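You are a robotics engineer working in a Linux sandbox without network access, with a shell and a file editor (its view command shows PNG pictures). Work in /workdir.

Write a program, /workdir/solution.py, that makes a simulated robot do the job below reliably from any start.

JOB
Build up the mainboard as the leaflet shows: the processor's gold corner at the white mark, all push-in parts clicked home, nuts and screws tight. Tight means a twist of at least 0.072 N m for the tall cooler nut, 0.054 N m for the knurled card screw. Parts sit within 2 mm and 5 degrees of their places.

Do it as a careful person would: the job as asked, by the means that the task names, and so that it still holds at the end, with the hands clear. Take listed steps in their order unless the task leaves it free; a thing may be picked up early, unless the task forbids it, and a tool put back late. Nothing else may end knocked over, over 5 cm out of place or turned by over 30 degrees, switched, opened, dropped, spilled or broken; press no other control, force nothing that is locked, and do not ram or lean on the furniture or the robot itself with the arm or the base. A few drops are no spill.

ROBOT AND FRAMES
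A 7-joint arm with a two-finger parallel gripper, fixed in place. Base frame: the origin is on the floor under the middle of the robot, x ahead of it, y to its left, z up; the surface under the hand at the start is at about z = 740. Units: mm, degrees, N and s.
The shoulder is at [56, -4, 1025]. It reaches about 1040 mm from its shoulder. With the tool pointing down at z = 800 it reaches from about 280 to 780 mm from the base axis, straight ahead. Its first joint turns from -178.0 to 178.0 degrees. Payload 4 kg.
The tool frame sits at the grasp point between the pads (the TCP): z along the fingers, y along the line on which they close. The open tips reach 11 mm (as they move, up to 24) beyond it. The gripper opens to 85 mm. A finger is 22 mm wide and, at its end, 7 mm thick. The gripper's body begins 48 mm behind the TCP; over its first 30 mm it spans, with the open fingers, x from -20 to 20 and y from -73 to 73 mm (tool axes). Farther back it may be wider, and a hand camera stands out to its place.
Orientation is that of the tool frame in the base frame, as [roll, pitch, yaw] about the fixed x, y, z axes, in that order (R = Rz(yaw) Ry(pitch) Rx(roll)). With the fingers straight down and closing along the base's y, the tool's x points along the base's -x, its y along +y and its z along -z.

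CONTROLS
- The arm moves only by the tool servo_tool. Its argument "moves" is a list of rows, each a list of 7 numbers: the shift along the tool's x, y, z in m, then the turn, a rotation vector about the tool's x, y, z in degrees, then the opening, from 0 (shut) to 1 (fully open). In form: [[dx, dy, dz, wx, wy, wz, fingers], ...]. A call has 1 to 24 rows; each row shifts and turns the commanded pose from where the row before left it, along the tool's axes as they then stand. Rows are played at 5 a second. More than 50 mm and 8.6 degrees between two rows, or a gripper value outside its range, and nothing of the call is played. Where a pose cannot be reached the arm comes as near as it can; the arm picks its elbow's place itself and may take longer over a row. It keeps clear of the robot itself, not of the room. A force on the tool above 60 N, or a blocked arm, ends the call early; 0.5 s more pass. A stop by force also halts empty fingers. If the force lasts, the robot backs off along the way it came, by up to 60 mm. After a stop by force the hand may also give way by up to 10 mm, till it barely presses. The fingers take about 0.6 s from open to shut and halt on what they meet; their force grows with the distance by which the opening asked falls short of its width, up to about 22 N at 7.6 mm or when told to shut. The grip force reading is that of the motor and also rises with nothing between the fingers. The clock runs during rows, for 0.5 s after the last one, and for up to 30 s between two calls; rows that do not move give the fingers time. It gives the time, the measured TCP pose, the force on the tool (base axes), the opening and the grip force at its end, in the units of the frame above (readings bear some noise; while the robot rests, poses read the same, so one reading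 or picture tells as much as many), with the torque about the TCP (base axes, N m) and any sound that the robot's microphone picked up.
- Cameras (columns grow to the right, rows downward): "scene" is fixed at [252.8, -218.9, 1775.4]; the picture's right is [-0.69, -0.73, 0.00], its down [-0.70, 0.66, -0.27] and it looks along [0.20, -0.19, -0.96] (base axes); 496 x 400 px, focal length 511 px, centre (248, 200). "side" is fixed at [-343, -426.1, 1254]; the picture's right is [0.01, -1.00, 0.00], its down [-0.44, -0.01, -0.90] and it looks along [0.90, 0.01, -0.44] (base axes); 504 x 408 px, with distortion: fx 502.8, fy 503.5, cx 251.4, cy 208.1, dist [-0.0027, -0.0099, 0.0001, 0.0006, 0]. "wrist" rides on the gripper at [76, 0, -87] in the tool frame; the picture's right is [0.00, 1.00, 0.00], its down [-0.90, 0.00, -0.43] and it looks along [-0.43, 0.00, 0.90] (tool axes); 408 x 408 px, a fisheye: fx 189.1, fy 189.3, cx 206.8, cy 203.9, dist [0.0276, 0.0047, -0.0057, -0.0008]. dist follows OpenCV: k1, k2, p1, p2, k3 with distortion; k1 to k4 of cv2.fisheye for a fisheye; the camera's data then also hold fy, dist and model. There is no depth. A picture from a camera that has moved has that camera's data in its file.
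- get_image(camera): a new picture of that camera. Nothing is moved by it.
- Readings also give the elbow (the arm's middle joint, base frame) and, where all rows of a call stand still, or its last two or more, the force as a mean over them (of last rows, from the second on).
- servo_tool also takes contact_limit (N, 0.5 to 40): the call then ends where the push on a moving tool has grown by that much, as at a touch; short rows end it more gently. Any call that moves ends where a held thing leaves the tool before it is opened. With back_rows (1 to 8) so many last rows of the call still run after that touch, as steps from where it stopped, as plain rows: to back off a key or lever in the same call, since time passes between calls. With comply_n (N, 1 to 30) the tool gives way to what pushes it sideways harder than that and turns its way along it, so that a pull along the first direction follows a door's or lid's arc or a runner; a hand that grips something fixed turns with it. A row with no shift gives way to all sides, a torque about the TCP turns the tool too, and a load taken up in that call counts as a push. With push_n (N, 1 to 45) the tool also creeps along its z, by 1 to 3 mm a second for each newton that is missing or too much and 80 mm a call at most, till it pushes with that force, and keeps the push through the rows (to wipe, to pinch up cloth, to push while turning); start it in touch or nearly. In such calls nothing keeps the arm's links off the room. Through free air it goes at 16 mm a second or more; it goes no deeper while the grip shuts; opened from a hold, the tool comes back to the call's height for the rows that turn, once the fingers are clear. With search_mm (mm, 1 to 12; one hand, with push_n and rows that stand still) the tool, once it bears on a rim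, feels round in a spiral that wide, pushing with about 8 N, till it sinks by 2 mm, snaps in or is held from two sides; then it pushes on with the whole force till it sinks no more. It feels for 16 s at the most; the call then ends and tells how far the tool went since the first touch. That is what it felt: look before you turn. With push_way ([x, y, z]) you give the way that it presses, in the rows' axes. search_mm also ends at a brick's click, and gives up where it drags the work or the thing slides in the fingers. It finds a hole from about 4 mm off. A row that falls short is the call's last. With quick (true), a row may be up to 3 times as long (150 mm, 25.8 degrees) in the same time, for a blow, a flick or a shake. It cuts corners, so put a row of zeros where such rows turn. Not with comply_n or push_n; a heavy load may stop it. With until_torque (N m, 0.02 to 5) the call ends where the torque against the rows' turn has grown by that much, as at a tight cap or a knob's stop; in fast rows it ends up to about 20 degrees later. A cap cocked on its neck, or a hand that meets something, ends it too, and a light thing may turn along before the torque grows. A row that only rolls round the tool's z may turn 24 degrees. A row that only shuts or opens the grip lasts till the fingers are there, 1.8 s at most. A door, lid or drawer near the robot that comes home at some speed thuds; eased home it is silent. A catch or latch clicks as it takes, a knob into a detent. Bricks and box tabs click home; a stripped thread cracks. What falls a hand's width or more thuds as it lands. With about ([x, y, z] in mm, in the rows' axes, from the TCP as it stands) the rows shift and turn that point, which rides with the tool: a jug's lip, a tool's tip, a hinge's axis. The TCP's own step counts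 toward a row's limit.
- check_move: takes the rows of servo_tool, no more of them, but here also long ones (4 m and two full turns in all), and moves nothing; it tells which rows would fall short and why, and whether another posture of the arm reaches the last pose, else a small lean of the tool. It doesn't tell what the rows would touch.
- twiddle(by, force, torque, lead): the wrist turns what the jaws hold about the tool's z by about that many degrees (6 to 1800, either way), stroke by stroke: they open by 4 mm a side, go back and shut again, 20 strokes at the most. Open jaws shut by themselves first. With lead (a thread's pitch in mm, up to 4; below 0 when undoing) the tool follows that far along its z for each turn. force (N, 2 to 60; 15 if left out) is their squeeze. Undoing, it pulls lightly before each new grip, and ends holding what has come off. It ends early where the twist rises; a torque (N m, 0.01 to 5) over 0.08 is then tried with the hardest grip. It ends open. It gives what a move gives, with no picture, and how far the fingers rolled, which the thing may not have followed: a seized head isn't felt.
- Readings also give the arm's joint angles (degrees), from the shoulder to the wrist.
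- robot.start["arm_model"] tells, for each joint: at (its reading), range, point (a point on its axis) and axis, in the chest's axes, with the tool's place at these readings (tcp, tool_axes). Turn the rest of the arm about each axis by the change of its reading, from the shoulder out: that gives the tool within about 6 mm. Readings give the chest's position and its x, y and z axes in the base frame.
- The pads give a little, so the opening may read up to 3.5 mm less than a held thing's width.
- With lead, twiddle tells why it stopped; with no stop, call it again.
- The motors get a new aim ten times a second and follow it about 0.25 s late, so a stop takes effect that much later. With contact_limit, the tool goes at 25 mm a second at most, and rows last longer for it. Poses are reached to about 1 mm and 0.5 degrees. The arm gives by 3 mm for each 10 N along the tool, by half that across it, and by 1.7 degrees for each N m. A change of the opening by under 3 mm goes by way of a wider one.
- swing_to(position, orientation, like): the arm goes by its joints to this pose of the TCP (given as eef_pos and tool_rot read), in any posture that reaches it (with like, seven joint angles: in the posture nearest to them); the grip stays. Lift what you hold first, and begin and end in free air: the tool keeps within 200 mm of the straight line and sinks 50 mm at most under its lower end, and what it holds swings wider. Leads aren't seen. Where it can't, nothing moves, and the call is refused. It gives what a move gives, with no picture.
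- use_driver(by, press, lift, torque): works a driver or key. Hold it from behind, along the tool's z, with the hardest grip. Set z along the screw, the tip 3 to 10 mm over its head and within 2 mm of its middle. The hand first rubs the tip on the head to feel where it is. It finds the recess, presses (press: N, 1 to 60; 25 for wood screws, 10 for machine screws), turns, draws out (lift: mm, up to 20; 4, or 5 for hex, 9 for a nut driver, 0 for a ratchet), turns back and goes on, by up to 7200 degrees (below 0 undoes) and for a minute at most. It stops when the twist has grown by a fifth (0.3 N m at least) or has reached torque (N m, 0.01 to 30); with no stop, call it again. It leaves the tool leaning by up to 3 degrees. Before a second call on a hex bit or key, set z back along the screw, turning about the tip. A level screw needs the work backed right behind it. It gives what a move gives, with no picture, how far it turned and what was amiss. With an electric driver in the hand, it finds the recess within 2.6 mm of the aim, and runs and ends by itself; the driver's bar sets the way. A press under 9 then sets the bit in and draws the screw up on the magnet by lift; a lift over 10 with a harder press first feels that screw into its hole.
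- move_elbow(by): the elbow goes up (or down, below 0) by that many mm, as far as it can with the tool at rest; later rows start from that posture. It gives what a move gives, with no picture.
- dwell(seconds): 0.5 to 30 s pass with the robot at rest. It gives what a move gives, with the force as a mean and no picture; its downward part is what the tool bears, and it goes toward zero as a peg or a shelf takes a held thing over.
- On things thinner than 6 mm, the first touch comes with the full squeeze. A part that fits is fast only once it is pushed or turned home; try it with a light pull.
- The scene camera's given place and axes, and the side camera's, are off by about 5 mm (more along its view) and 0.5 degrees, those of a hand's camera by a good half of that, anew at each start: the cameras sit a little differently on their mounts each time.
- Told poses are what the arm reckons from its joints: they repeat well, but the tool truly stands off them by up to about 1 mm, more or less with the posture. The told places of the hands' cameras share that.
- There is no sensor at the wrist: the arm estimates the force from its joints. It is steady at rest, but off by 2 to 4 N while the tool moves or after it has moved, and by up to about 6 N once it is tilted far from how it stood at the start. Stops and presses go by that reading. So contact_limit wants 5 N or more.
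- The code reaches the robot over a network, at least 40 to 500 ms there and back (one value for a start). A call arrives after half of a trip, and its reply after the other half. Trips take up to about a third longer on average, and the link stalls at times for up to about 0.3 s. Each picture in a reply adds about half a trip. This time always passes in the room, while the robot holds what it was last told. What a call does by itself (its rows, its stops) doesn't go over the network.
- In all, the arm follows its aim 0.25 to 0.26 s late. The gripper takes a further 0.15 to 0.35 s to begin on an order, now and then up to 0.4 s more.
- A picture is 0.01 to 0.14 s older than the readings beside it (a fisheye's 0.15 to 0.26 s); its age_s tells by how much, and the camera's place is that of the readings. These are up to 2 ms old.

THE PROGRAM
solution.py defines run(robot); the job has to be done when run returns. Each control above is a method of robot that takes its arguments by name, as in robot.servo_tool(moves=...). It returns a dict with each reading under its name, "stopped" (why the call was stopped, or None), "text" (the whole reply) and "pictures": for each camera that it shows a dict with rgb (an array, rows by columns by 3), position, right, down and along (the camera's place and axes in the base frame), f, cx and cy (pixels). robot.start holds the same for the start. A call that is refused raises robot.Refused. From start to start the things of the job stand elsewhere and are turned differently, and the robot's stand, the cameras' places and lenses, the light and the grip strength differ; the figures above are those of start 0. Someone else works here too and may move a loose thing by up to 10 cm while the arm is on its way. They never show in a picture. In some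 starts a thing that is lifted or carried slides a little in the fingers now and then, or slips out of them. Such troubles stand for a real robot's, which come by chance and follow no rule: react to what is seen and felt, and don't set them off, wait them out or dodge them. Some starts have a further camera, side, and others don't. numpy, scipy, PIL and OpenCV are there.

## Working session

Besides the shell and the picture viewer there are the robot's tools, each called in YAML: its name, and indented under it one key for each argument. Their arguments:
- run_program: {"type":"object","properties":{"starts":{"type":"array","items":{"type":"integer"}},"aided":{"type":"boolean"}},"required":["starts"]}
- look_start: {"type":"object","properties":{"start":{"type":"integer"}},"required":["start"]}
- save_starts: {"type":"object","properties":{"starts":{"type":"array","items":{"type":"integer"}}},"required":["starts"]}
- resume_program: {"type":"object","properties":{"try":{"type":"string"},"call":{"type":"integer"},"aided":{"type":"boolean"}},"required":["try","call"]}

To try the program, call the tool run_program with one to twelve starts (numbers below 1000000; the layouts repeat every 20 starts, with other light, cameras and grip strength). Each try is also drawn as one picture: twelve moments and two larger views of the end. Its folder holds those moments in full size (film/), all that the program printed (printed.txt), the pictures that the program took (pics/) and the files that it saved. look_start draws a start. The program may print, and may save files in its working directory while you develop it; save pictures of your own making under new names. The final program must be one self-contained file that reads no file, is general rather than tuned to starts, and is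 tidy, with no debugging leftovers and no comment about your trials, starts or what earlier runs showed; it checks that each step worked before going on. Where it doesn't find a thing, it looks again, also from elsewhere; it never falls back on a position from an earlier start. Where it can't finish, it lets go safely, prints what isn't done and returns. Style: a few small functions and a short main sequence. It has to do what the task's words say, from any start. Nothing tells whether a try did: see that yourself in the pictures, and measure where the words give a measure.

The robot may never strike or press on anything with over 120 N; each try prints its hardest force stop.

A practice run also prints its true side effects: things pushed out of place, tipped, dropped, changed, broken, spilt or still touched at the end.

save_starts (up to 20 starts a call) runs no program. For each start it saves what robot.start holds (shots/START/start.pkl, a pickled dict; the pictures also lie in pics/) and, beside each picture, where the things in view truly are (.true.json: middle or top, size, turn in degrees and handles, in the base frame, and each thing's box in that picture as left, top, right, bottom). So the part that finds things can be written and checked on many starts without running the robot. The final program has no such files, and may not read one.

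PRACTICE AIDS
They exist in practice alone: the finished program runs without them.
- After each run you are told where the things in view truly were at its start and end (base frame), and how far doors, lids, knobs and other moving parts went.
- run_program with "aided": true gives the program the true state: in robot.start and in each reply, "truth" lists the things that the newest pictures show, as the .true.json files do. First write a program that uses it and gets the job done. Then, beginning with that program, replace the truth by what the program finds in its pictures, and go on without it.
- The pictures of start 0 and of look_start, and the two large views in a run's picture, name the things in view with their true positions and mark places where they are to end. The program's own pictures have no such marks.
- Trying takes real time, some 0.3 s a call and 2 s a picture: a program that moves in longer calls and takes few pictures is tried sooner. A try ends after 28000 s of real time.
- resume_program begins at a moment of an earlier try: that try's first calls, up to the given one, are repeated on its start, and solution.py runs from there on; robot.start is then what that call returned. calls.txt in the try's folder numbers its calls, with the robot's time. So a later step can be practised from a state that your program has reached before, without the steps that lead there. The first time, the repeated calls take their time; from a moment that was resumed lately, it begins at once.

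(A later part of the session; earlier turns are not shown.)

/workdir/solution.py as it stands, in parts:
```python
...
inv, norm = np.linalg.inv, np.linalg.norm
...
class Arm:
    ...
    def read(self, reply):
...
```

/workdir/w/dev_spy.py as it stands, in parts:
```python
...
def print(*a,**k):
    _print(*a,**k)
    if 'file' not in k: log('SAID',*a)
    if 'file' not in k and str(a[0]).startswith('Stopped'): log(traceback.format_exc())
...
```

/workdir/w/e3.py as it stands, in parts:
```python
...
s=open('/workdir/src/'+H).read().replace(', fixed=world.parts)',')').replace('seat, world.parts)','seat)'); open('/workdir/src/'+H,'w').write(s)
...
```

run_program:
  starts: [180,181,182,183,187,188,190,192,195,196]

```text
start 180: the program ran to its end; ended at 2335 s after 869 calls; force stops 0; side effects: none; picture: runs/024_start180/film.png
truly, at the start (base frame, mm): processor middle [226.0, -580.0, 763.0], turned -135.0 degrees; processor heat sink middle [560.0, -167.0, 757.0], turned -136.0 degrees; coin cell middle [288.0, -528.0, 763.0], turned -135.0 degrees; beeper middle [417.0, -505.0, 758.0], turned -15.0 degrees; tall cooler nut middle [242.0, -411.0, 759.0], turned -170.0 degrees; tall cooler nut middle [179.0, -435.0, 759.0], turned 159.0 degrees; small cooler fan middle [716.0, -157.0, 747.0], turned 141.0 degrees; square chipset heat sink middle [558.0, -65.0, 748.0], turned -154.0 degrees; long regulator heat sink middle [443.0, -147.0, 751.0], turned -8.0 degrees; long memory card middle [367.0, -633.0, 763.0], turned -133.0 degrees; long memory card middle [390.0, -655.0, 763.0], turned -133.0 degrees; long memory card middle [414.0, -677.0, 763.0], turned -133.0 degrees; graphics card middle [708.0, -334.0, 785.0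], turned -22.0 degrees; knurled card screw middle [321.0, -460.0, 751.0], turned -151.0 degrees; network card middle [373.0, -281.0, 761.0], turned -68.0 degrees; knurled card screw middle [287.0, -586.0, 746.0], turned 45.0 degrees
truly, at the end (base frame, mm): processor middle [446.0, -449.0, 759.0], turned -135.0 degrees; processor heat sink middle [447.0, -449.0, 778.0], turned -135.0 degrees; coin cell middle [459.0, -250.0, 756.0], turned 46.0 degrees; beeper middle [423.0, -285.0, 760.0], turned -63.0 degrees; tall cooler nut middle [406.0, -489.0, 785.0], turned 50.0 degrees; tall cooler nut middle [486.0, -410.0, 785.0], turned 38.0 degrees; small cooler fan middle [447.0, -449.0, 799.0], turned -45.0 degrees; square chipset heat sink middle [473.0, -295.0, 761.0], turned -135.0 degrees; long regulator heat sink middle [483.0, -486.0, 764.0], turned 45.0 degrees; long memory card middle [402.0, -395.0, 767.0], turned -135.0 degrees; long memory card middle [388.0, -381.0, 767.0], turned -135.0 degrees; long memory card middle [373.0, -367.0, 767.0], turned -135.0 degrees; graphics card middle [545.0, -397.0, 789.0], turned -135.0 degrees; knurled card screw middle [599.0, -451.0, 830.0], turned -114.0 degrees; network card middle [610.0, -375.0, 789.0], turned -135.0 degrees; knurled card screw middle [642.0, -407.0, 830.0], turned 61.0 degrees
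the network card is caught; looking again
the processor sink slipped out of the hand; looking again
the screw did not stay where it was put; looking again

start 181: the program ran to its end; ended at 2530 s after 836 calls; force stops 0; side effects: none; picture: runs/024_start181/film.png
truly, at the start (base frame, mm): processor middle [105.0, -635.0, 763.0], turned -130.0 degrees; processor heat sink middle [373.0, -192.0, 757.0], turned 28.0 degrees; coin cell middle [162.0, -578.0, 763.0], turned -130.0 degrees; beeper middle [259.0, -530.0, 748.0], turned -51.0 degrees; tall cooler nut middle [117.0, -409.0, 759.0], turned -126.0 degrees; tall cooler nut middle [58.0, -452.0, 759.0], turned -106.0 degrees; small cooler fan middle [587.0, -184.0, 747.0], turned -135.0 degrees; square chipset heat sink middle [730.0, -325.0, 748.0], turned -175.0 degrees; long regulator heat sink middle [485.0, -107.0, 751.0], turned 56.0 degrees; long memory card middle [208.0, -691.0, 763.0], turned -138.0 degrees; long memory card middle [230.0, -715.0, 763.0], turned -138.0 degrees; long memory card middle [251.0, -739.0, 763.0], turned -138.0 degrees; graphics card middle [491.0, -342.0, 758.0], turned -153.0 degrees; knurled card screw middle [196.0, -499.0, 751.0], turned 49.0 degrees; network card middle [585.0, -247.0, 761.0], turned 56.0 degrees; knurled card screw middle [114.0, -570.0, 757.0], turned -130.0 degrees
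truly, at the end (base frame, mm): processor middle [340.0, -484.0, 759.0], turned -135.0 degrees; processor heat sink middle [341.0, -485.0, 778.0], turned -135.0 degrees; coin cell middle [353.0, -285.0, 756.0], turned -45.0 degrees; beeper middle [317.0, -320.0, 760.0], turned 179.0 degrees; tall cooler nut middle [380.0, -445.0, 785.0], turned 68.0 degrees; tall cooler nut middle [300.0, -524.0, 785.0], turned -100.0 degrees; small cooler fan middle [341.0, -485.0, 799.0], turned 45.0 degrees; square chipset heat sink middle [367.0, -330.0, 761.0], turned 45.0 degrees; long regulator heat sink middle [377.0, -521.0, 764.0], turned -135.0 degrees; long memory card middle [296.0, -430.0, 767.0], turned -135.0 degrees; long memory card middle [282.0, -416.0, 767.0], turned -135.0 degrees; long memory card middle [267.0, -402.0, 767.0], turned -135.0 degrees; graphics card middle [439.0, -433.0, 789.0], turned -135.0 degrees; knurled card screw middle [493.0, -486.0, 830.0], turned 150.0 degrees; network card middle [504.0, -411.0, 789.0], turned -135.0 degrees; knurled card screw middle [536.0, -443.0, 830.0], turned -137.0 degrees
the beeper is not where it was; looking again
the network card would not go in; looking again

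start 182: the program ran to its end; ended at 1809 s after 660 calls; force stops 0; side effects: none; picture: runs/024_start182/film.png
truly, at the start (base frame, mm): processor middle [74.0, -598.0, 763.0], turned -140.0 degrees; processor heat sink middle [464.0, -41.0, 757.0], turned 133.0 degrees; coin cell middle [140.0, -551.0, 763.0], turned -140.0 degrees; beeper middle [-3.0, -557.0, 760.0], turned -74.0 degrees; tall cooler nut middle [142.0, -333.0, 759.0], turned 134.0 degrees; tall cooler nut middle [81.0, -389.0, 759.0], turned 175.0 degrees; small cooler fan middle [439.0, -201.0, 747.0], turned -50.0 degrees; square chipset heat sink middle [614.0, -177.0, 748.0], turned 142.0 degrees; long regulator heat sink middle [314.0, -136.0, 751.0], turned 84.0 degrees; long memory card middle [225.0, -639.0, 763.0], turned -164.0 degrees; long memory card middle [234.0, -669.0, 763.0], turned -164.0 degrees; long memory card middle [243.0, -700.0, 763.0], turned -164.0 degrees; graphics card middle [370.0, -392.0, 770.0], turned 48.0 degrees; knurled card screw middle [245.0, -506.0, 754.0], turned -115.0 degrees; network card middle [550.0, -250.0, 756.0], turned -55.0 degrees; knurled card screw middle [115.0, -409.0, 751.0], turned -78.0 degrees
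truly, at the end (base frame, mm): processor middle [305.0, -449.0, 759.0], turned -136.0 degrees; processor heat sink middle [304.0, -449.0, 778.0], turned 45.0 degrees; coin cell middle [317.0, -250.0, 756.0], turned 133.0 degrees; beeper middle [282.0, -285.0, 760.0], turned 37.0 degrees; tall cooler nut middle [344.0, -409.0, 785.0], turned -11.0 degrees; tall cooler nut middle [265.0, -489.0, 785.0], turned 77.0 degrees; small cooler fan middle [304.0, -449.0, 799.0], turned -135.0 degrees; square chipset heat sink middle [332.0, -295.0, 761.0], turned 45.0 degrees; long regulator heat sink middle [342.0, -486.0, 764.0], turned -135.0 degrees; long memory card middle [261.0, -395.0, 768.0], turned -135.0 degrees; long memory card middle [246.0, -381.0, 767.0], turned -135.0 degrees; long memory card middle [232.0, -367.0, 767.0], turned -135.0 degrees; graphics card middle [404.0, -397.0, 789.0], turned -135.0 degrees; knurled card screw middle [457.0, -450.0, 830.0], turned -166.0 degrees; network card middle [468.0, -375.0, 789.0], turned -135.0 degrees; knurled card screw middle [501.0, -407.0, 830.0], turned 1.0 degrees
the screw did not stay where it was put; looking again

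start 183: the program ran to its end; ended at 1870 s after 635 calls; force stops 0; side effects: none; picture: runs/024_start183/film.png
truly, at the start (base frame, mm): processor middle [56.0, -632.0, 763.0], turned -133.0 degrees; processor heat sink middle [384.0, -180.0, 757.0], turned -130.0 degrees; coin cell middle [115.0, -578.0, 763.0], turned -133.0 degrees; beeper middle [100.0, -757.0, 747.0], turned -114.0 degrees; tall cooler nut middle [57.0, -439.0, 759.0], turned -38.0 degrees; tall cooler nut middle [-58.0, -499.0, 759.0], turned -8.0 degrees; small cooler fan middle [632.0, -401.0, 747.0], turned 80.0 degrees; square chipset heat sink middle [485.0, -121.0, 748.0], turned 97.0 degrees; long regulator heat sink middle [159.0, -316.0, 751.0], turned -161.0 degrees; long memory card middle [165.0, -672.0, 763.0], turned -134.0 degrees; long memory card middle [188.0, -694.0, 763.0], turned -134.0 degrees; long memory card middle [211.0, -716.0, 763.0], turned -134.0 degrees; graphics card middle [454.0, -507.0, 751.0], turned -40.0 degrees; knurled card screw middle [98.0, -535.0, 757.0], turned -133.0 degrees; network card middle [399.0, -339.0, 758.0], turned -147.0 degrees; knurled card screw middle [68.0, -568.0, 757.0], turned -133.0 degrees
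truly, at the end (base frame, mm): processor middle [269.0, -485.0, 759.0], turned -135.0 degrees; processor heat sink middle [269.0, -485.0, 778.0], turned 45.0 degrees; coin cell middle [282.0, -285.0, 756.0], turned 135.0 degrees; beeper middle [247.0, -320.0, 760.0], turned -70.0 degrees; tall cooler nut middle [309.0, -445.0, 785.0], turned -32.0 degrees; tall cooler nut middle [230.0, -524.0, 785.0], turned 3.0 degrees; small cooler fan middle [269.0, -485.0, 799.0], turned -45.0 degrees; square chipset heat sink middle [296.0, -330.0, 761.0], turned 45.0 degrees; long regulator heat sink middle [306.0, -521.0, 764.0], turned 45.0 degrees; long memory card middle [225.0, -430.0, 767.0], turned -135.0 degrees; long memory card middle [211.0, -416.0, 767.0], turned -135.0 degrees; long memory card middle [197.0, -402.0, 767.0], turned -135.0 degrees; graphics card middle [369.0, -433.0, 789.0], turned -135.0 degrees; knurled card screw middle [465.0, -443.0, 830.0], turned -161.0 degrees; network card middle [433.0, -411.0, 789.0], turned -135.0 degrees; knurled card screw middle [422.0, -486.0, 830.0], turned -91.0 degrees
the screw is not where it was; looking again

start 187: the program ran to its end; ended at 1755 s after 605 calls; force stops 0; side effects: none; picture: runs/024_start187/film.png
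truly, at the start (base frame, mm): processor middle [191.0, -615.0, 763.0], turned -135.0 degrees; processor heat sink middle [507.0, -161.0, 757.0], turned -151.0 degrees; coin cell middle [252.0, -564.0, 763.0], turned -135.0 degrees; beeper middle [170.0, -470.0, 747.0], turned -138.0 degrees; tall cooler nut middle [214.0, -454.0, 759.0], turned -51.0 degrees; tall cooler nut middle [175.0, -521.0, 763.0], turned -135.0 degrees; small cooler fan middle [373.0, -238.0, 747.0], turned 15.0 degrees; square chipset heat sink middle [710.0, -422.0, 748.0], turned -145.0 degrees; long regulator heat sink middle [687.0, -172.0, 751.0], turned -16.0 degrees; long memory card middle [284.0, -688.0, 763.0], turned -110.0 degrees; long memory card middle [314.0, -699.0, 763.0], turned -110.0 degrees; long memory card middle [344.0, -710.0, 763.0], turned -110.0 degrees; graphics card middle [538.0, -374.0, 763.0], turned 53.0 degrees; knurled card screw middle [264.0, -494.0, 751.0], turned -171.0 degrees; network card middle [704.0, -241.0, 749.0], turned -139.0 degrees; knurled card screw middle [247.0, -605.0, 757.0], turned 100.0 degrees
truly, at the end (base frame, mm): processor middle [411.0, -485.0, 759.0], turned -135.0 degrees; processor heat sink middle [411.0, -485.0, 778.0], turned 45.0 degrees; coin cell middle [424.0, -285.0, 756.0], turned -45.0 degrees; beeper middle [388.0, -320.0, 760.0], turned -98.0 degrees; tall cooler nut middle [450.0, -445.0, 785.0], turned 162.0 degrees; tall cooler nut middle [371.0, -524.0, 785.0], turned -164.0 degrees; small cooler fan middle [411.0, -485.0, 799.0], turned -45.0 degrees; square chipset heat sink middle [438.0, -330.0, 761.0], turned -135.0 degrees; long regulator heat sink middle [448.0, -521.0, 764.0], turned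 45.0 degrees; long memory card middle [367.0, -430.0, 767.0], turned -135.0 degrees; long memory card middle [352.0, -416.0, 767.0], turned -135.0 degrees; long memory card middle [338.0, -402.0, 767.0], turned -135.0 degrees; graphics card middle [510.0, -433.0, 789.0], turned -135.0 degrees; knurled card screw middle [564.0, -486.0, 830.0], turned -5.0 degrees; network card middle [574.0, -411.0, 789.0], turned -135.0 degrees; knurled card screw middle [607.0, -443.0, 830.0], turned 126.0 degrees

start 188: the program ran to its end; ended at 2110 s after 671 calls; force stops 0; side effects: none; picture: runs/024_start188/film.png
truly, at the start (base frame, mm): processor middle [120.0, -615.0, 763.0], turned -135.0 degrees; processor heat sink middle [444.0, -169.0, 757.0], turned -135.0 degrees; coin cell middle [182.0, -564.0, 763.0], turned -135.0 degrees; beeper middle [-15.0, -598.0, 747.0], turned -16.0 degrees; tall cooler nut middle [83.0, -438.0, 759.0], turned 56.0 degrees; tall cooler nut middle [153.0, -423.0, 759.0], turned 148.0 degrees; small cooler fan middle [645.0, -212.0, 747.0], turned -97.0 degrees; square chipset heat sink middle [435.0, -79.0, 748.0], turned -9.0 degrees; long regulator heat sink middle [345.0, -200.0, 751.0], turned -40.0 degrees; long memory card middle [202.0, -670.0, 763.0], turned -124.0 degrees; long memory card middle [229.0, -688.0, 763.0], turned -124.0 degrees; long memory card middle [255.0, -706.0, 763.0], turned -124.0 degrees; graphics card middle [553.0, -286.0, 761.0], turned 130.0 degrees; knurled card screw middle [226.0, -532.0, 751.0], turned -177.0 degrees; network card middle [356.0, -338.0, 765.0], turned 135.0 degrees; knurled card screw middle [134.0, -552.0, 757.0], turned -135.0 degrees
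truly, at the end (base frame, mm): processor middle [340.0, -485.0, 759.0], turned -135.0 degrees; processor heat sink middle [340.0, -485.0, 778.0], turned 45.0 degrees; coin cell middle [353.0, -285.0, 756.0], turned 46.0 degrees; beeper middle [317.0, -320.0, 760.0], turned 124.0 degrees; tall cooler nut middle [301.0, -524.0, 785.0], turned -97.0 degrees; tall cooler nut middle [380.0, -445.0, 785.0], turned 23.0 degrees; small cooler fan middle [340.0, -485.0, 799.0], turned 135.0 degrees; square chipset heat sink middle [367.0, -330.0, 761.0], turned 45.0 degrees; long regulator heat sink middle [377.0, -521.0, 764.0], turned -135.0 degrees; long memory card middle [296.0, -430.0, 767.0], turned -135.0 degrees; long memory card middle [282.0, -416.0, 767.0], turned -135.0 degrees; long memory card middle [267.0, -402.0, 767.0], turned -135.0 degrees; graphics card middle [439.0, -433.0, 789.0], turned -135.0 degrees; knurled card screw middle [493.0, -486.0, 830.0], turned -161.0 degrees; network card middle [504.0, -411.0, 789.0], turned -135.0 degrees; knurled card screw middle [536.0, -443.0, 830.0], turned -23.0 degrees
the processor sink is not where it was; looking again

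start 190: the program ran to its end; ended at 2118 s after 707 calls; force stops 0; side effects: none; picture: runs/024_start190/film.png
truly, at the start (base frame, mm): processor middle [144.0, -550.0, 763.0], turned -134.0 degrees; processor heat sink middle [453.0, -56.0, 757.0], turned -140.0 degrees; coin cell middle [205.0, -498.0, 763.0], turned -134.0 degrees; beeper middle [444.0, -322.0, 758.0], turned 122.0 degrees; tall cooler nut middle [206.0, -377.0, 759.0], turned -30.0 degrees; tall cooler nut middle [145.0, -321.0, 759.0], turned 71.0 degrees; small cooler fan middle [612.0, -55.0, 747.0], turned 49.0 degrees; square chipset heat sink middle [740.0, -313.0, 748.0], turned -66.0 degrees; long regulator heat sink middle [549.0, 16.0, 751.0], turned 110.0 degrees; long memory card middle [266.0, -542.0, 763.0], turned -146.0 degrees; long memory card middle [284.0, -569.0, 763.0], turned -146.0 degrees; long memory card middle [301.0, -595.0, 763.0], turned -146.0 degrees; graphics card middle [560.0, -314.0, 770.0], turned 152.0 degrees; knurled card screw middle [218.0, -444.0, 757.0], turned -5.0 degrees; network card middle [329.0, -127.0, 749.0], turned -158.0 degrees; knurled card screw middle [158.0, -487.0, 757.0], turned -134.0 degrees
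truly, at the end (base frame, mm): processor middle [376.0, -378.0, 759.0], turned -135.0 degrees; processor heat sink middle [376.0, -379.0, 778.0], turned 45.0 degrees; coin cell middle [388.0, -179.0, 756.0], turned -45.0 degrees; beeper middle [353.0, -214.0, 760.0], turned -108.0 degrees; tall cooler nut middle [336.0, -418.0, 785.0], turned 172.0 degrees; tall cooler nut middle [415.0, -339.0, 785.0], turned -30.0 degrees; small cooler fan middle [376.0, -379.0, 799.0], turned -45.0 degrees; square chipset heat sink middle [402.0, -224.0, 761.0], turned 45.0 degrees; long regulator heat sink middle [412.0, -415.0, 764.0], turned 45.0 degrees; long memory card middle [331.0, -324.0, 767.0], turned -135.0 degrees; long memory card middle [317.0, -310.0, 767.0], turned -135.0 degrees; long memory card middle [303.0, -296.0, 767.0], turned -135.0 degrees; graphics card middle [475.0, -327.0, 789.0], turned -135.0 degrees; knurled card screw middle [528.0, -380.0, 830.0], turned -55.0 degrees; network card middle [539.0, -305.0, 789.0], turned -135.0 degrees; knurled card screw middle [571.0, -337.0, 830.0], turned 0.0 degrees
the screw is not where it was; looking again

start 192: the program ran to its end; ended at 2429 s after 927 calls; force stops 0; side effects: none; picture: runs/024_start192/film.png
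truly, at the start (base frame, mm): processor middle [97.0, -645.0, 763.0], turned -138.0 degrees; processor heat sink middle [451.0, -126.0, 757.0], turned 55.0 degrees; coin cell middle [161.0, -597.0, 763.0], turned -138.0 degrees; beeper middle [267.0, -547.0, 747.0], turned 66.0 degrees; tall cooler nut middle [192.0, -412.0, 762.0], turned -178.0 degrees; tall cooler nut middle [18.0, -517.0, 759.0], turned 73.0 degrees; small cooler fan middle [568.0, -170.0, 747.0], turned -108.0 degrees; square chipset heat sink middle [660.0, -244.0, 748.0], turned -127.0 degrees; long regulator heat sink middle [287.0, -240.0, 751.0], turned -148.0 degrees; long memory card middle [200.0, -665.0, 763.0], turned -124.0 degrees; long memory card middle [226.0, -683.0, 763.0], turned -124.0 degrees; long memory card middle [253.0, -701.0, 763.0], turned -124.0 degrees; graphics card middle [346.0, -456.0, 778.0], turned 120.0 degrees; knurled card screw middle [157.0, -477.0, 751.0], turned -180.0 degrees; network card middle [637.0, -320.0, 754.0], turned -137.0 degrees; knurled card screw middle [114.0, -582.0, 757.0], turned -138.0 degrees
truly, at the end (base frame, mm): processor middle [340.0, -484.0, 759.0], turned -135.0 degrees; processor heat sink middle [341.0, -485.0, 778.0], turned -135.0 degrees; coin cell middle [353.0, -285.0, 756.0], turned 136.0 degrees; beeper middle [317.0, -320.0, 760.0], turned 76.0 degrees; tall cooler nut middle [300.0, -524.0, 785.0], turned 56.0 degrees; tall cooler nut middle [380.0, -445.0, 785.0], turned -87.0 degrees; small cooler fan middle [341.0, -485.0, 799.0], turned -135.0 degrees; square chipset heat sink middle [367.0, -330.0, 761.0], turned 45.0 degrees; long regulator heat sink middle [377.0, -521.0, 764.0], turned 45.0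 degrees; long memory card middle [296.0, -430.0, 767.0], turned -135.0 degrees; long memory card middle [282.0, -416.0, 767.0], turned -135.0 degrees; long memory card middle [267.0, -402.0, 767.0], turned -135.0 degrees; graphics card middle [439.0, -433.0, 789.0], turned -135.0 degrees; knurled card screw middle [493.0, -486.0, 830.0], turned 105.0 degrees; network card middle [504.0, -411.0, 789.0], turned -135.0 degrees; knurled card screw middle [536.0, -443.0, 830.0], turned -24.0 degrees
the graphics card is not where it was; looking again
the graphics card slipped out of the hand; looking again
the beeper lay awkwardly; looking again
the hand missed the graphics card; looking again
the fan slipped out of the hand; looking again

start 195: the program ran to its end; ended at 2417 s after 954 calls; force stops 0; side effects: none; picture: runs/024_start195/film.png
truly, at the start (base frame, mm): processor middle [75.0, -690.0, 763.0], turned -138.0 degrees; processor heat sink middle [400.0, -274.0, 757.0], turned -142.0 degrees; coin cell middle [139.0, -642.0, 763.0], turned -138.0 degrees; beeper middle [260.0, -812.0, 747.0], turned -23.0 degrees; tall cooler nut middle [103.0, -480.0, 759.0], turned 79.0 degrees; tall cooler nut middle [64.0, -596.0, 763.0], turned -138.0 degrees; small cooler fan middle [597.0, -259.0, 747.0], turned 110.0 degrees; square chipset heat sink middle [487.0, -168.0, 748.0], turned 36.0 degrees; long regulator heat sink middle [181.0, -436.0, 751.0], turned -125.0 degrees; long memory card middle [217.0, -691.0, 763.0], turned -134.0 degrees; long memory card middle [240.0, -714.0, 763.0], turned -134.0 degrees; long memory card middle [263.0, -736.0, 763.0], turned -134.0 degrees; graphics card middle [345.0, -340.0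, 753.0], turned 169.0 degrees; knurled card screw middle [223.0, -611.0, 746.0], turned -51.0 degrees; network card middle [547.0, -541.0, 775.0], turned -166.0 degrees; knurled card screw middle [92.0, -628.0, 757.0], turned -138.0 degrees
truly, at the end (base frame, mm): processor middle [340.0, -555.0, 759.0], turned -135.0 degrees; processor heat sink middle [340.0, -556.0, 778.0], turned -135.0 degrees; coin cell middle [353.0, -356.0, 756.0], turned -45.0 degrees; beeper middle [317.0, -391.0, 760.0], turned -58.0 degrees; tall cooler nut middle [380.0, -516.0, 785.0], turned 91.0 degrees; tall cooler nut middle [300.0, -595.0, 785.0], turned -167.0 degrees; small cooler fan middle [340.0, -556.0, 799.0], turned -45.0 degrees; square chipset heat sink middle [367.0, -401.0, 761.0], turned 45.0 degrees; long regulator heat sink middle [377.0, -592.0, 764.0], turned -135.0 degrees; long memory card middle [296.0, -501.0, 767.0], turned -135.0 degrees; long memory card middle [282.0, -487.0, 767.0], turned -135.0 degrees; long memory card middle [267.0, -473.0, 767.0], turned -135.0 degrees; graphics card middle [439.0, -503.0, 789.0], turned -135.0 degrees; knurled card screw middle [493.0, -557.0, 830.0], turned -141.0 degrees; network card middle [504.0, -481.0, 789.0], turned -135.0 degrees; knurled card screw middle [536.0, -513.0, 830.0], turned -157.0 degrees
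the screw is not where it was; looking again
the screw did not stay where it was put; looking again
the screw did not stay where it was put; looking again

start 196: the program ran to its end; ended at 1763 s after 601 calls; force stops 0; side effects: none; picture: runs/024_start196/film.png
truly, at the start (base frame, mm): processor middle [111.0, -640.0, 763.0], turned -138.0 degrees; processor heat sink middle [425.0, -144.0, 757.0], turned -132.0 degrees; coin cell middle [175.0, -592.0, 763.0], turned -138.0 degrees; beeper middle [45.0, -677.0, 747.0], turned -41.0 degrees; tall cooler nut middle [160.0, -395.0, 759.0], turned -117.0 degrees; tall cooler nut middle [66.0, -469.0, 759.0], turned 144.0 degrees; small cooler fan middle [560.0, -148.0, 747.0], turned 121.0 degrees; square chipset heat sink middle [653.0, -271.0, 748.0], turned -157.0 degrees; long regulator heat sink middle [359.0, -227.0, 751.0], turned -21.0 degrees; long memory card middle [209.0, -679.0, 763.0], turned -138.0 degrees; long memory card middle [231.0, -703.0, 763.0], turned -138.0 degrees; long memory card middle [252.0, -727.0, 763.0], turned -138.0 degrees; graphics card middle [413.0, -462.0, 766.0], turned -67.0 degrees; knurled card screw middle [241.0, -542.0, 751.0], turned 132.0 degrees; network card middle [459.0, -296.0, 756.0], turned -155.0 degrees; knurled card screw middle [129.0, -578.0, 757.0], turned -138.0 degrees
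truly, at the end (base frame, mm): processor middle [340.0, -485.0, 759.0], turned -135.0 degrees; processor heat sink middle [340.0, -485.0, 778.0], turned 45.0 degrees; coin cell middle [353.0, -285.0, 756.0], turned 45.0 degrees; beeper middle [317.0, -320.0, 760.0], turned -43.0 degrees; tall cooler nut middle [380.0, -445.0, 785.0], turned 86.0 degrees; tall cooler nut middle [301.0, -524.0, 785.0], turned 161.0 degrees; small cooler fan middle [340.0, -485.0, 799.0], turned -45.0 degrees; square chipset heat sink middle [367.0, -330.0, 761.0], turned -135.0 degrees; long regulator heat sink middle [377.0, -521.0, 764.0], turned -135.0 degrees; long memory card middle [296.0, -430.0, 767.0], turned -135.0 degrees; long memory card middle [282.0, -416.0, 767.0], turned -135.0 degrees; long memory card middle [267.0, -402.0, 767.0], turned -135.0 degrees; graphics card middle [439.0, -432.0, 789.0], turned -135.0 degrees; knurled card screw middle [493.0, -486.0, 830.0], turned 148.0 degrees; network card middle [504.0, -411.0, 789.0], turned -135.0 degrees; knurled card screw middle [536.0, -443.0, 830.0], turned 154.0 degrees
```

```bash
cd /workdir; cmp solution.py runs/024_start180/solution.py && echo same; grep -nE "open\(|pickle|imwrite|truth|start [0-9]|TODO|debug" solution.py; grep -n "print(" solution.py; grep -nE "^\s*#" solution.py; grep -n "^import\|^from" solution.py; cat > w/chk24.py <<'E'
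import numpy as np
D={180:"446,-449,759 447,-449,778 459,-250,756 423,-285,760 406,-489,785 486,-410,785 447,-449,799 473,-295,761 483,-486,764 402,-395,767 388,-381,767 373,-367,767 545,-397,789 599,-451,830 610,-375,789 642,-407,830",
181:"340,-484,759 341,-485,778 353,-285,756 317,-320,760 300,-524,785 380,-445,785 341,-485,799 367,-330,761 377,-521,764 296,-430,767 282,-416,767 267,-402,767 439,-433,789 493,-486,830 504,-411,789 536,-443,830",
182:"305,-449,759 304,-449,778 317,-250,756 282,-285,760 265,-489,785 344,-409,785 304,-449,799 332,-295,761 342,-486,764 261,-395,768 246,-381,767 232,-367,767 404,-397,789 457,-450,830 468,-375,789 501,-407,830",
183:"269,-485,759 269,-485,778 282,-285,756 247,-320,760 230,-524,785 309,-445,785 269,-485,799 296,-330,761 306,-521,764 225,-430,767 211,-416,767 197,-402,767 369,-433,789 422,-486,830 433,-411,789 465,-443,830",
187:"411,-485,759 411,-485,778 424,-285,756 388,-320,760 371,-524,785 450,-445,785 411,-485,799 438,-330,761 448,-521,764 367,-430,767 352,-416,767 338,-402,767 510,-433,789 564,-486,830 574,-411,789 607,-443,830",
188:"340,-485,759 340,-485,778 353,-285,756 317,-320,760 301,-524,785 380,-445,785 340,-485,799 367,-330,761 377,-521,764 296,-430,767 282,-416,767 267,-402,767 439,-433,789 493,-486,830 504,-411,789 536,-443,830",
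190:"376,-378,759 376,-379,778 388,-179,756 353,-214,760 336,-418,785 415,-339,785 376,-379,799 402,-224,761 412,-415,764 331,-324,767 317,-310,767 303,-296,767 475,-327,789 528,-380,830 539,-305,789 571,-337,830",
192:"340,-484,759 341,-485,778 353,-285,756 317,-320,760 300,-524,785 380,-445,785 341,-485,799 367,-330,761 377,-521,764 296,-430,767 282,-416,767 267,-402,767 439,-433,789 493,-486,830 504,-411,789 536,-443,830",
195:"340,-555,759 340,-556,778 353,-356,756 317,-391,760 300,-595,785 380,-516,785 340,-556,799 367,-401,761 377,-592,764 296,-501,767 282,-487,767 267,-473,767 439,-503,789 493,-557,830 504,-481,789 536,-513,830",
196:"340,-485,759 340,-485,778 353,-285,756 317,-320,760 301,-524,785 380,-445,785 340,-485,799 367,-330,761 377,-521,764 296,-430,767 282,-416,767 267,-402,767 439,-432,789 493,-486,830 504,-411,789 536,-443,830"}
A=np.array([[list(map(float,p.split(','))) for p in s.split()] for s in D.values()])
A[...,:2]-=A[...,:2].mean(1,keepdims=True); M=A.mean(0)
for n,a in zip(D,A): print(n,'largest departure from the common arrangement, mm:',np.linalg.norm(a-M,axis=1).max().round(1))
E
python3 w/chk24.py; python3 - <<'E'
import glob,cv2,numpy as np
ims=[]
for d in sorted(glob.glob('/workdir/runs/024_start*')):
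    im=cv2.imread(d+'/film.png'); print(d[-3:],im.shape,open(d+'/calls.txt').read().count('twiddle'),'twiddle calls')
E
```

```text
same
2141:            print(f'{trouble}; looking again')
2156:        print(f'Stopped: {trouble}. Not done:', ', '.join(part.name for part in world.parts if part.state != 'seated'))
26:# ---------------------------------------------------------------- geometry
251:# ---------------------------------------------------------------- what the things look like
253:# Each paint under white light: in shadow, as it mostly looks, at its brightest, and its scatter.
383:# ---------------------------------------------------------------- how the things are held, and where they go
566:# ---------------------------------------------------------------- pictures
717:# ---------------------------------------------------------------- finding shapes by colour
806:# ---------------------------------------------------------------- fitting shapes to edges
892:# ---------------------------------------------------------------- the arm
1038:# ---------------------------------------------------------------- the work place
1227:# ---------------------------------------------------------------- finding the things
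1552:# ---------------------------------------------------------------- choosing grasps
1824:# ---------------------------------------------------------------- moving the parts
7:import itertools
8:import re
9:from dataclasses import dataclass
10:from functools import cached_property, lru_cache
12:import cv2
13:import numpy as np
14:from scipy.optimize import linear_sum_assignment
15:from scipy.spatial.transform import Rotation
180 largest departure from the common arrangement, mm: 0.8
181 largest departure from the common arrangement, mm: 0.6
182 largest departure from the common arrangement, mm: 1.1
183 largest departure from the common arrangement, mm: 0.7
187 largest departure from the common arrangement, mm: 0.6
188 largest departure from the common arrangement, mm: 0.6
190 largest departure from the common arrangement, mm: 0.7
192 largest departure from the common arrangement, mm: 0.6
195 largest departure from the common arrangement, mm: 0.6
196 largest departure from the common arrangement, mm: 0.7
180 (1000, 1280, 3) 12 twiddle calls
181 (1000, 1280, 3) 12 twiddle calls
182 (1000, 1280, 3) 12 twiddle calls
183 (1000, 1280, 3) 12 twiddle calls
187 (1000, 1280, 3) 12 twiddle calls
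188 (1000, 1280, 3) 12 twiddle calls
190 (1000, 1280, 3) 12 twiddle calls
192 (1000, 1280, 3) 12 twiddle calls
195 (1000, 1280, 3) 12 twiddle calls
196 (1000, 1280, 3) 12 twiddle calls
```

View /workdir/runs/024_start192/film.png

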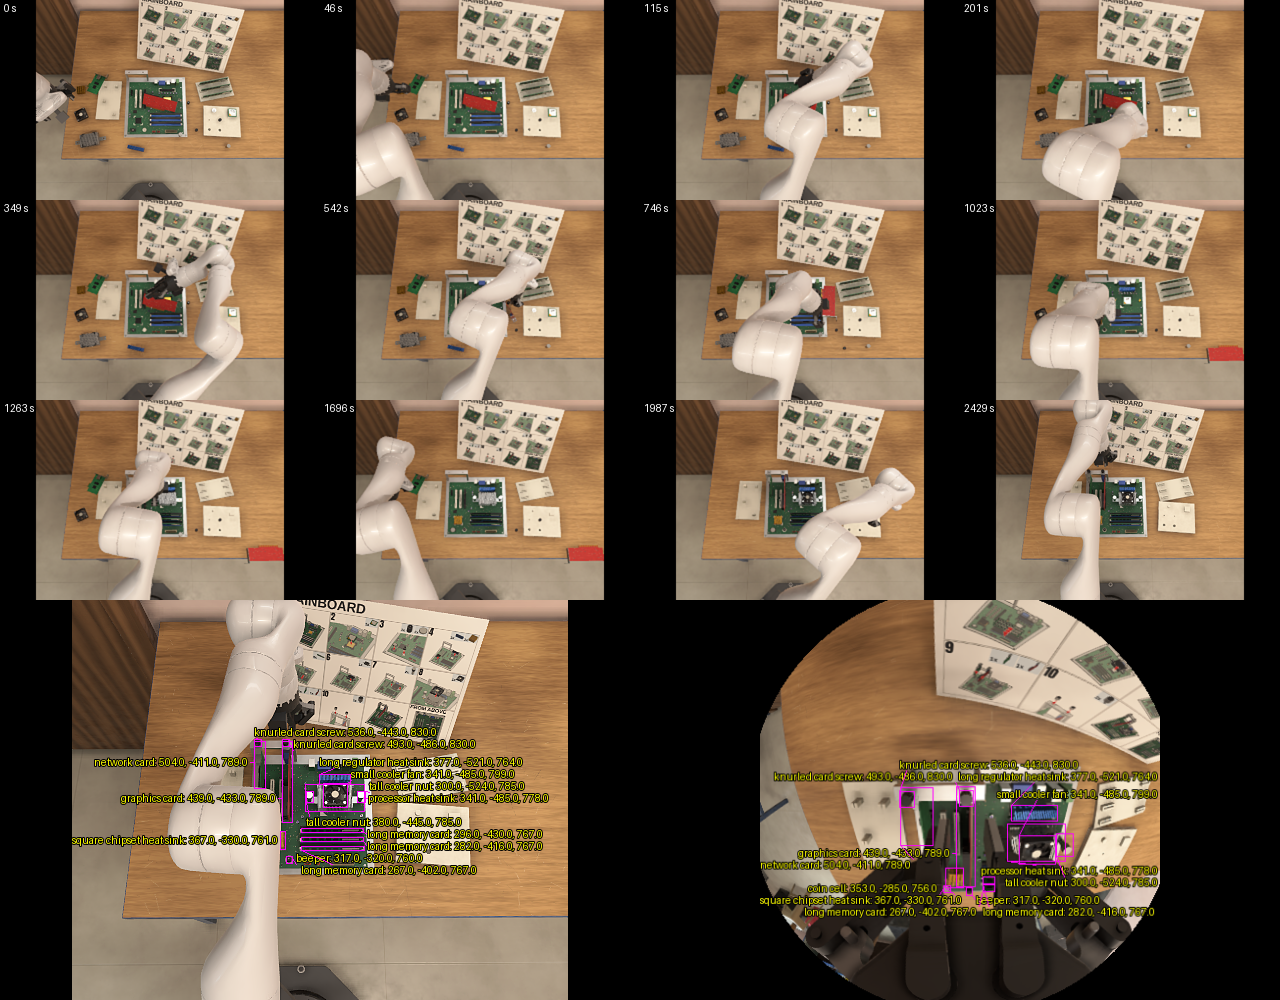

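View /workdir/runs/024_start180/film.png

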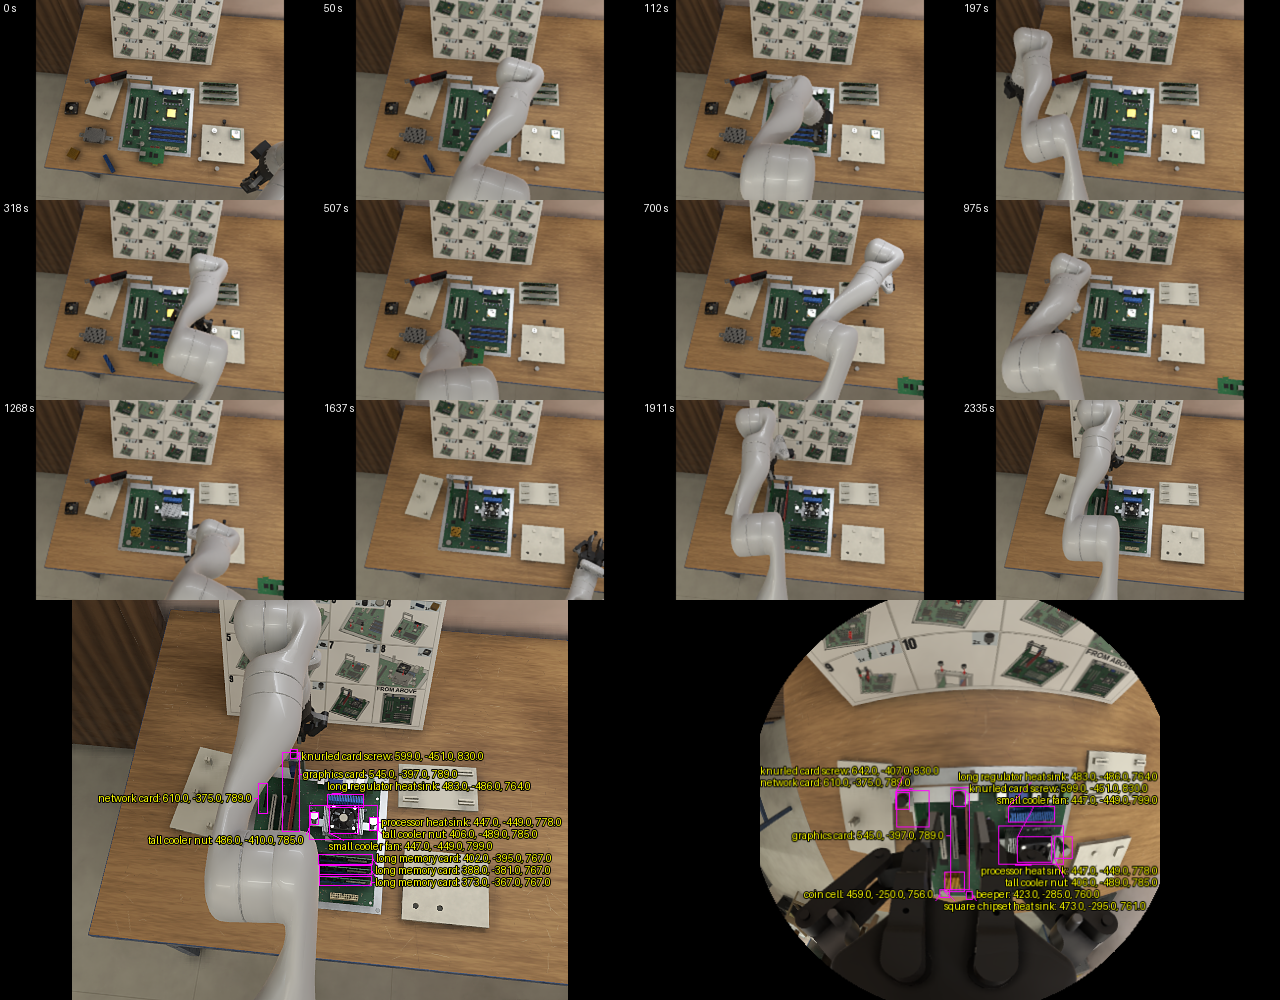

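```bash
cd /workdir; python3 - <<'E'
import glob,cv2,numpy as np
ims=[]
for d in sorted(glob.glob('runs/024_start*')):
    im=cv2.imread(sorted(glob.glob(d+'/film/11_*.png'))[0]); im=cv2.resize(im,(400,323)); cv2.putText(im,d[-3:],(4,18),0,.6,(0,255,255),2); ims.append(im)
ims+=[ims[0]*0]*2
cv2.imwrite('w/ends24.png',np.vstack([np.hstack(ims[k:k+4]) for k in (0,4,8)]))
E
cat runs/024_start*/printed.txt | sort | uniq -c | sort -rn; sed -n 1,6p solution.py
```

```text
      4 the screw did not stay where it was put; looking again
      3 the screw is not where it was; looking again
      1 the processor sink slipped out of the hand; looking again
      1 the processor sink is not where it was; looking again
      1 the network card would not go in; looking again
      1 the network card is caught; looking again
      1 the hand missed the graphics card; looking again
      1 the graphics card slipped out of the hand; looking again
      1 the graphics card is not where it was; looking again
      1 the fan slipped out of the hand; looking again
      1 the beeper lay awkwardly; looking again
      1 the beeper is not where it was; looking again
"""Builds up the mainboard in the leaflet's order.

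Every thing is described by a few boxes and rods. These shapes are found in the hand camera's pictures by colour,
fitted to the edges there, and used again to choose grasps that touch nothing else. Lengths are in mm, angles in
degrees, and a pose is a 4 x 4 matrix in the base frame.
"""
```

View /workdir/w/ends24.png

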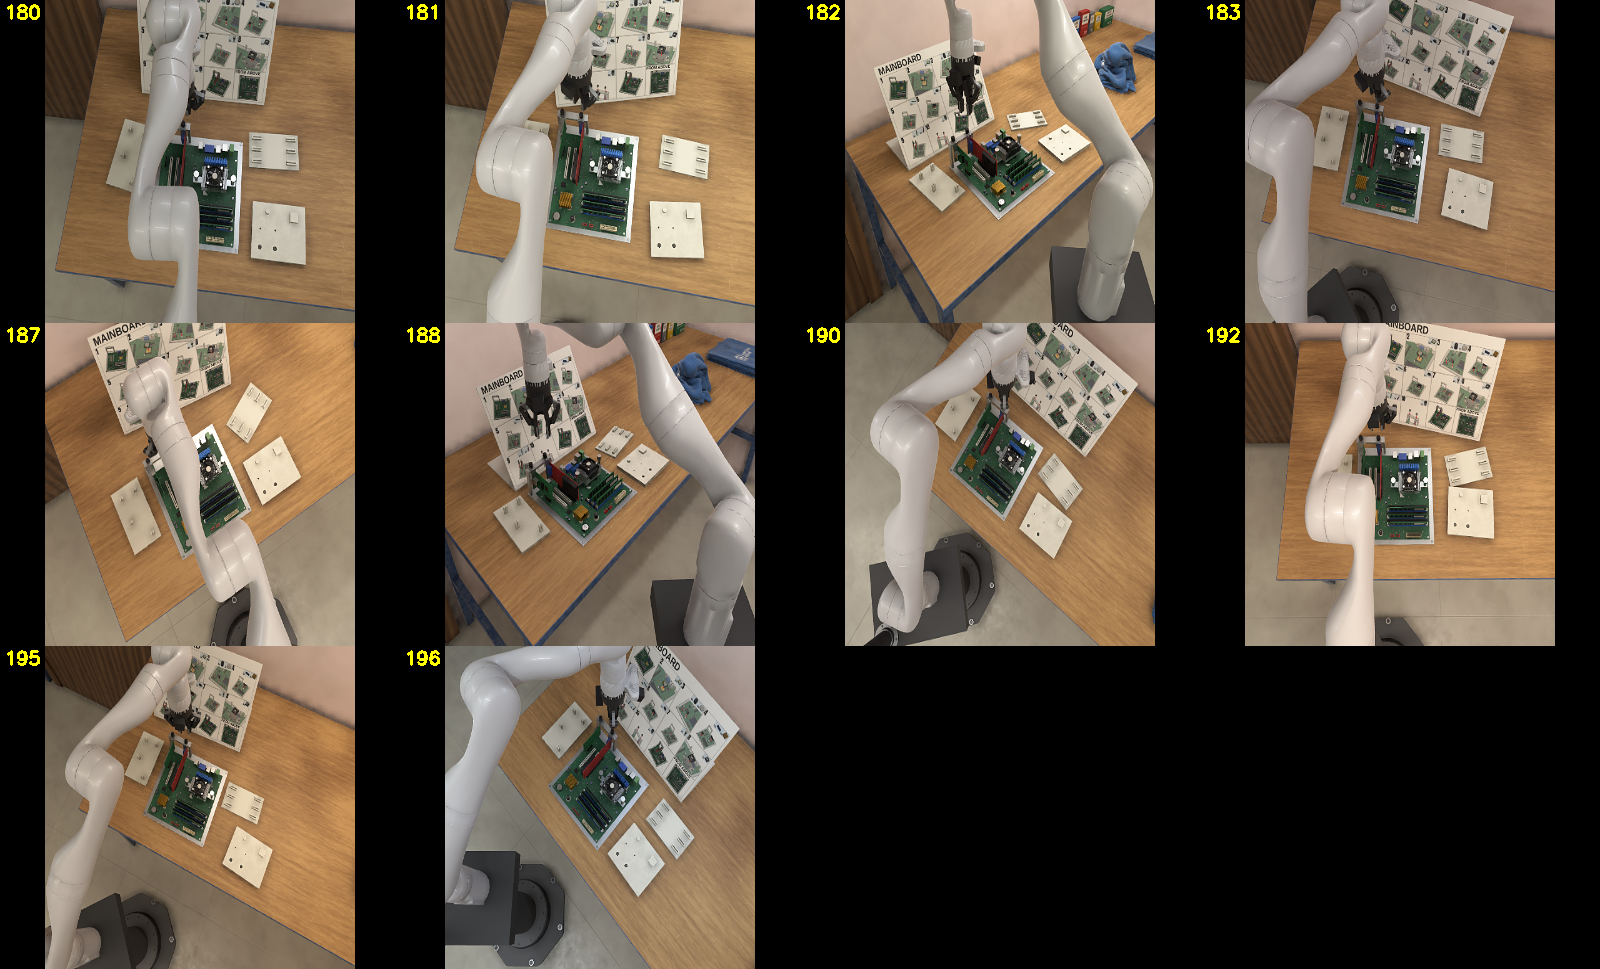

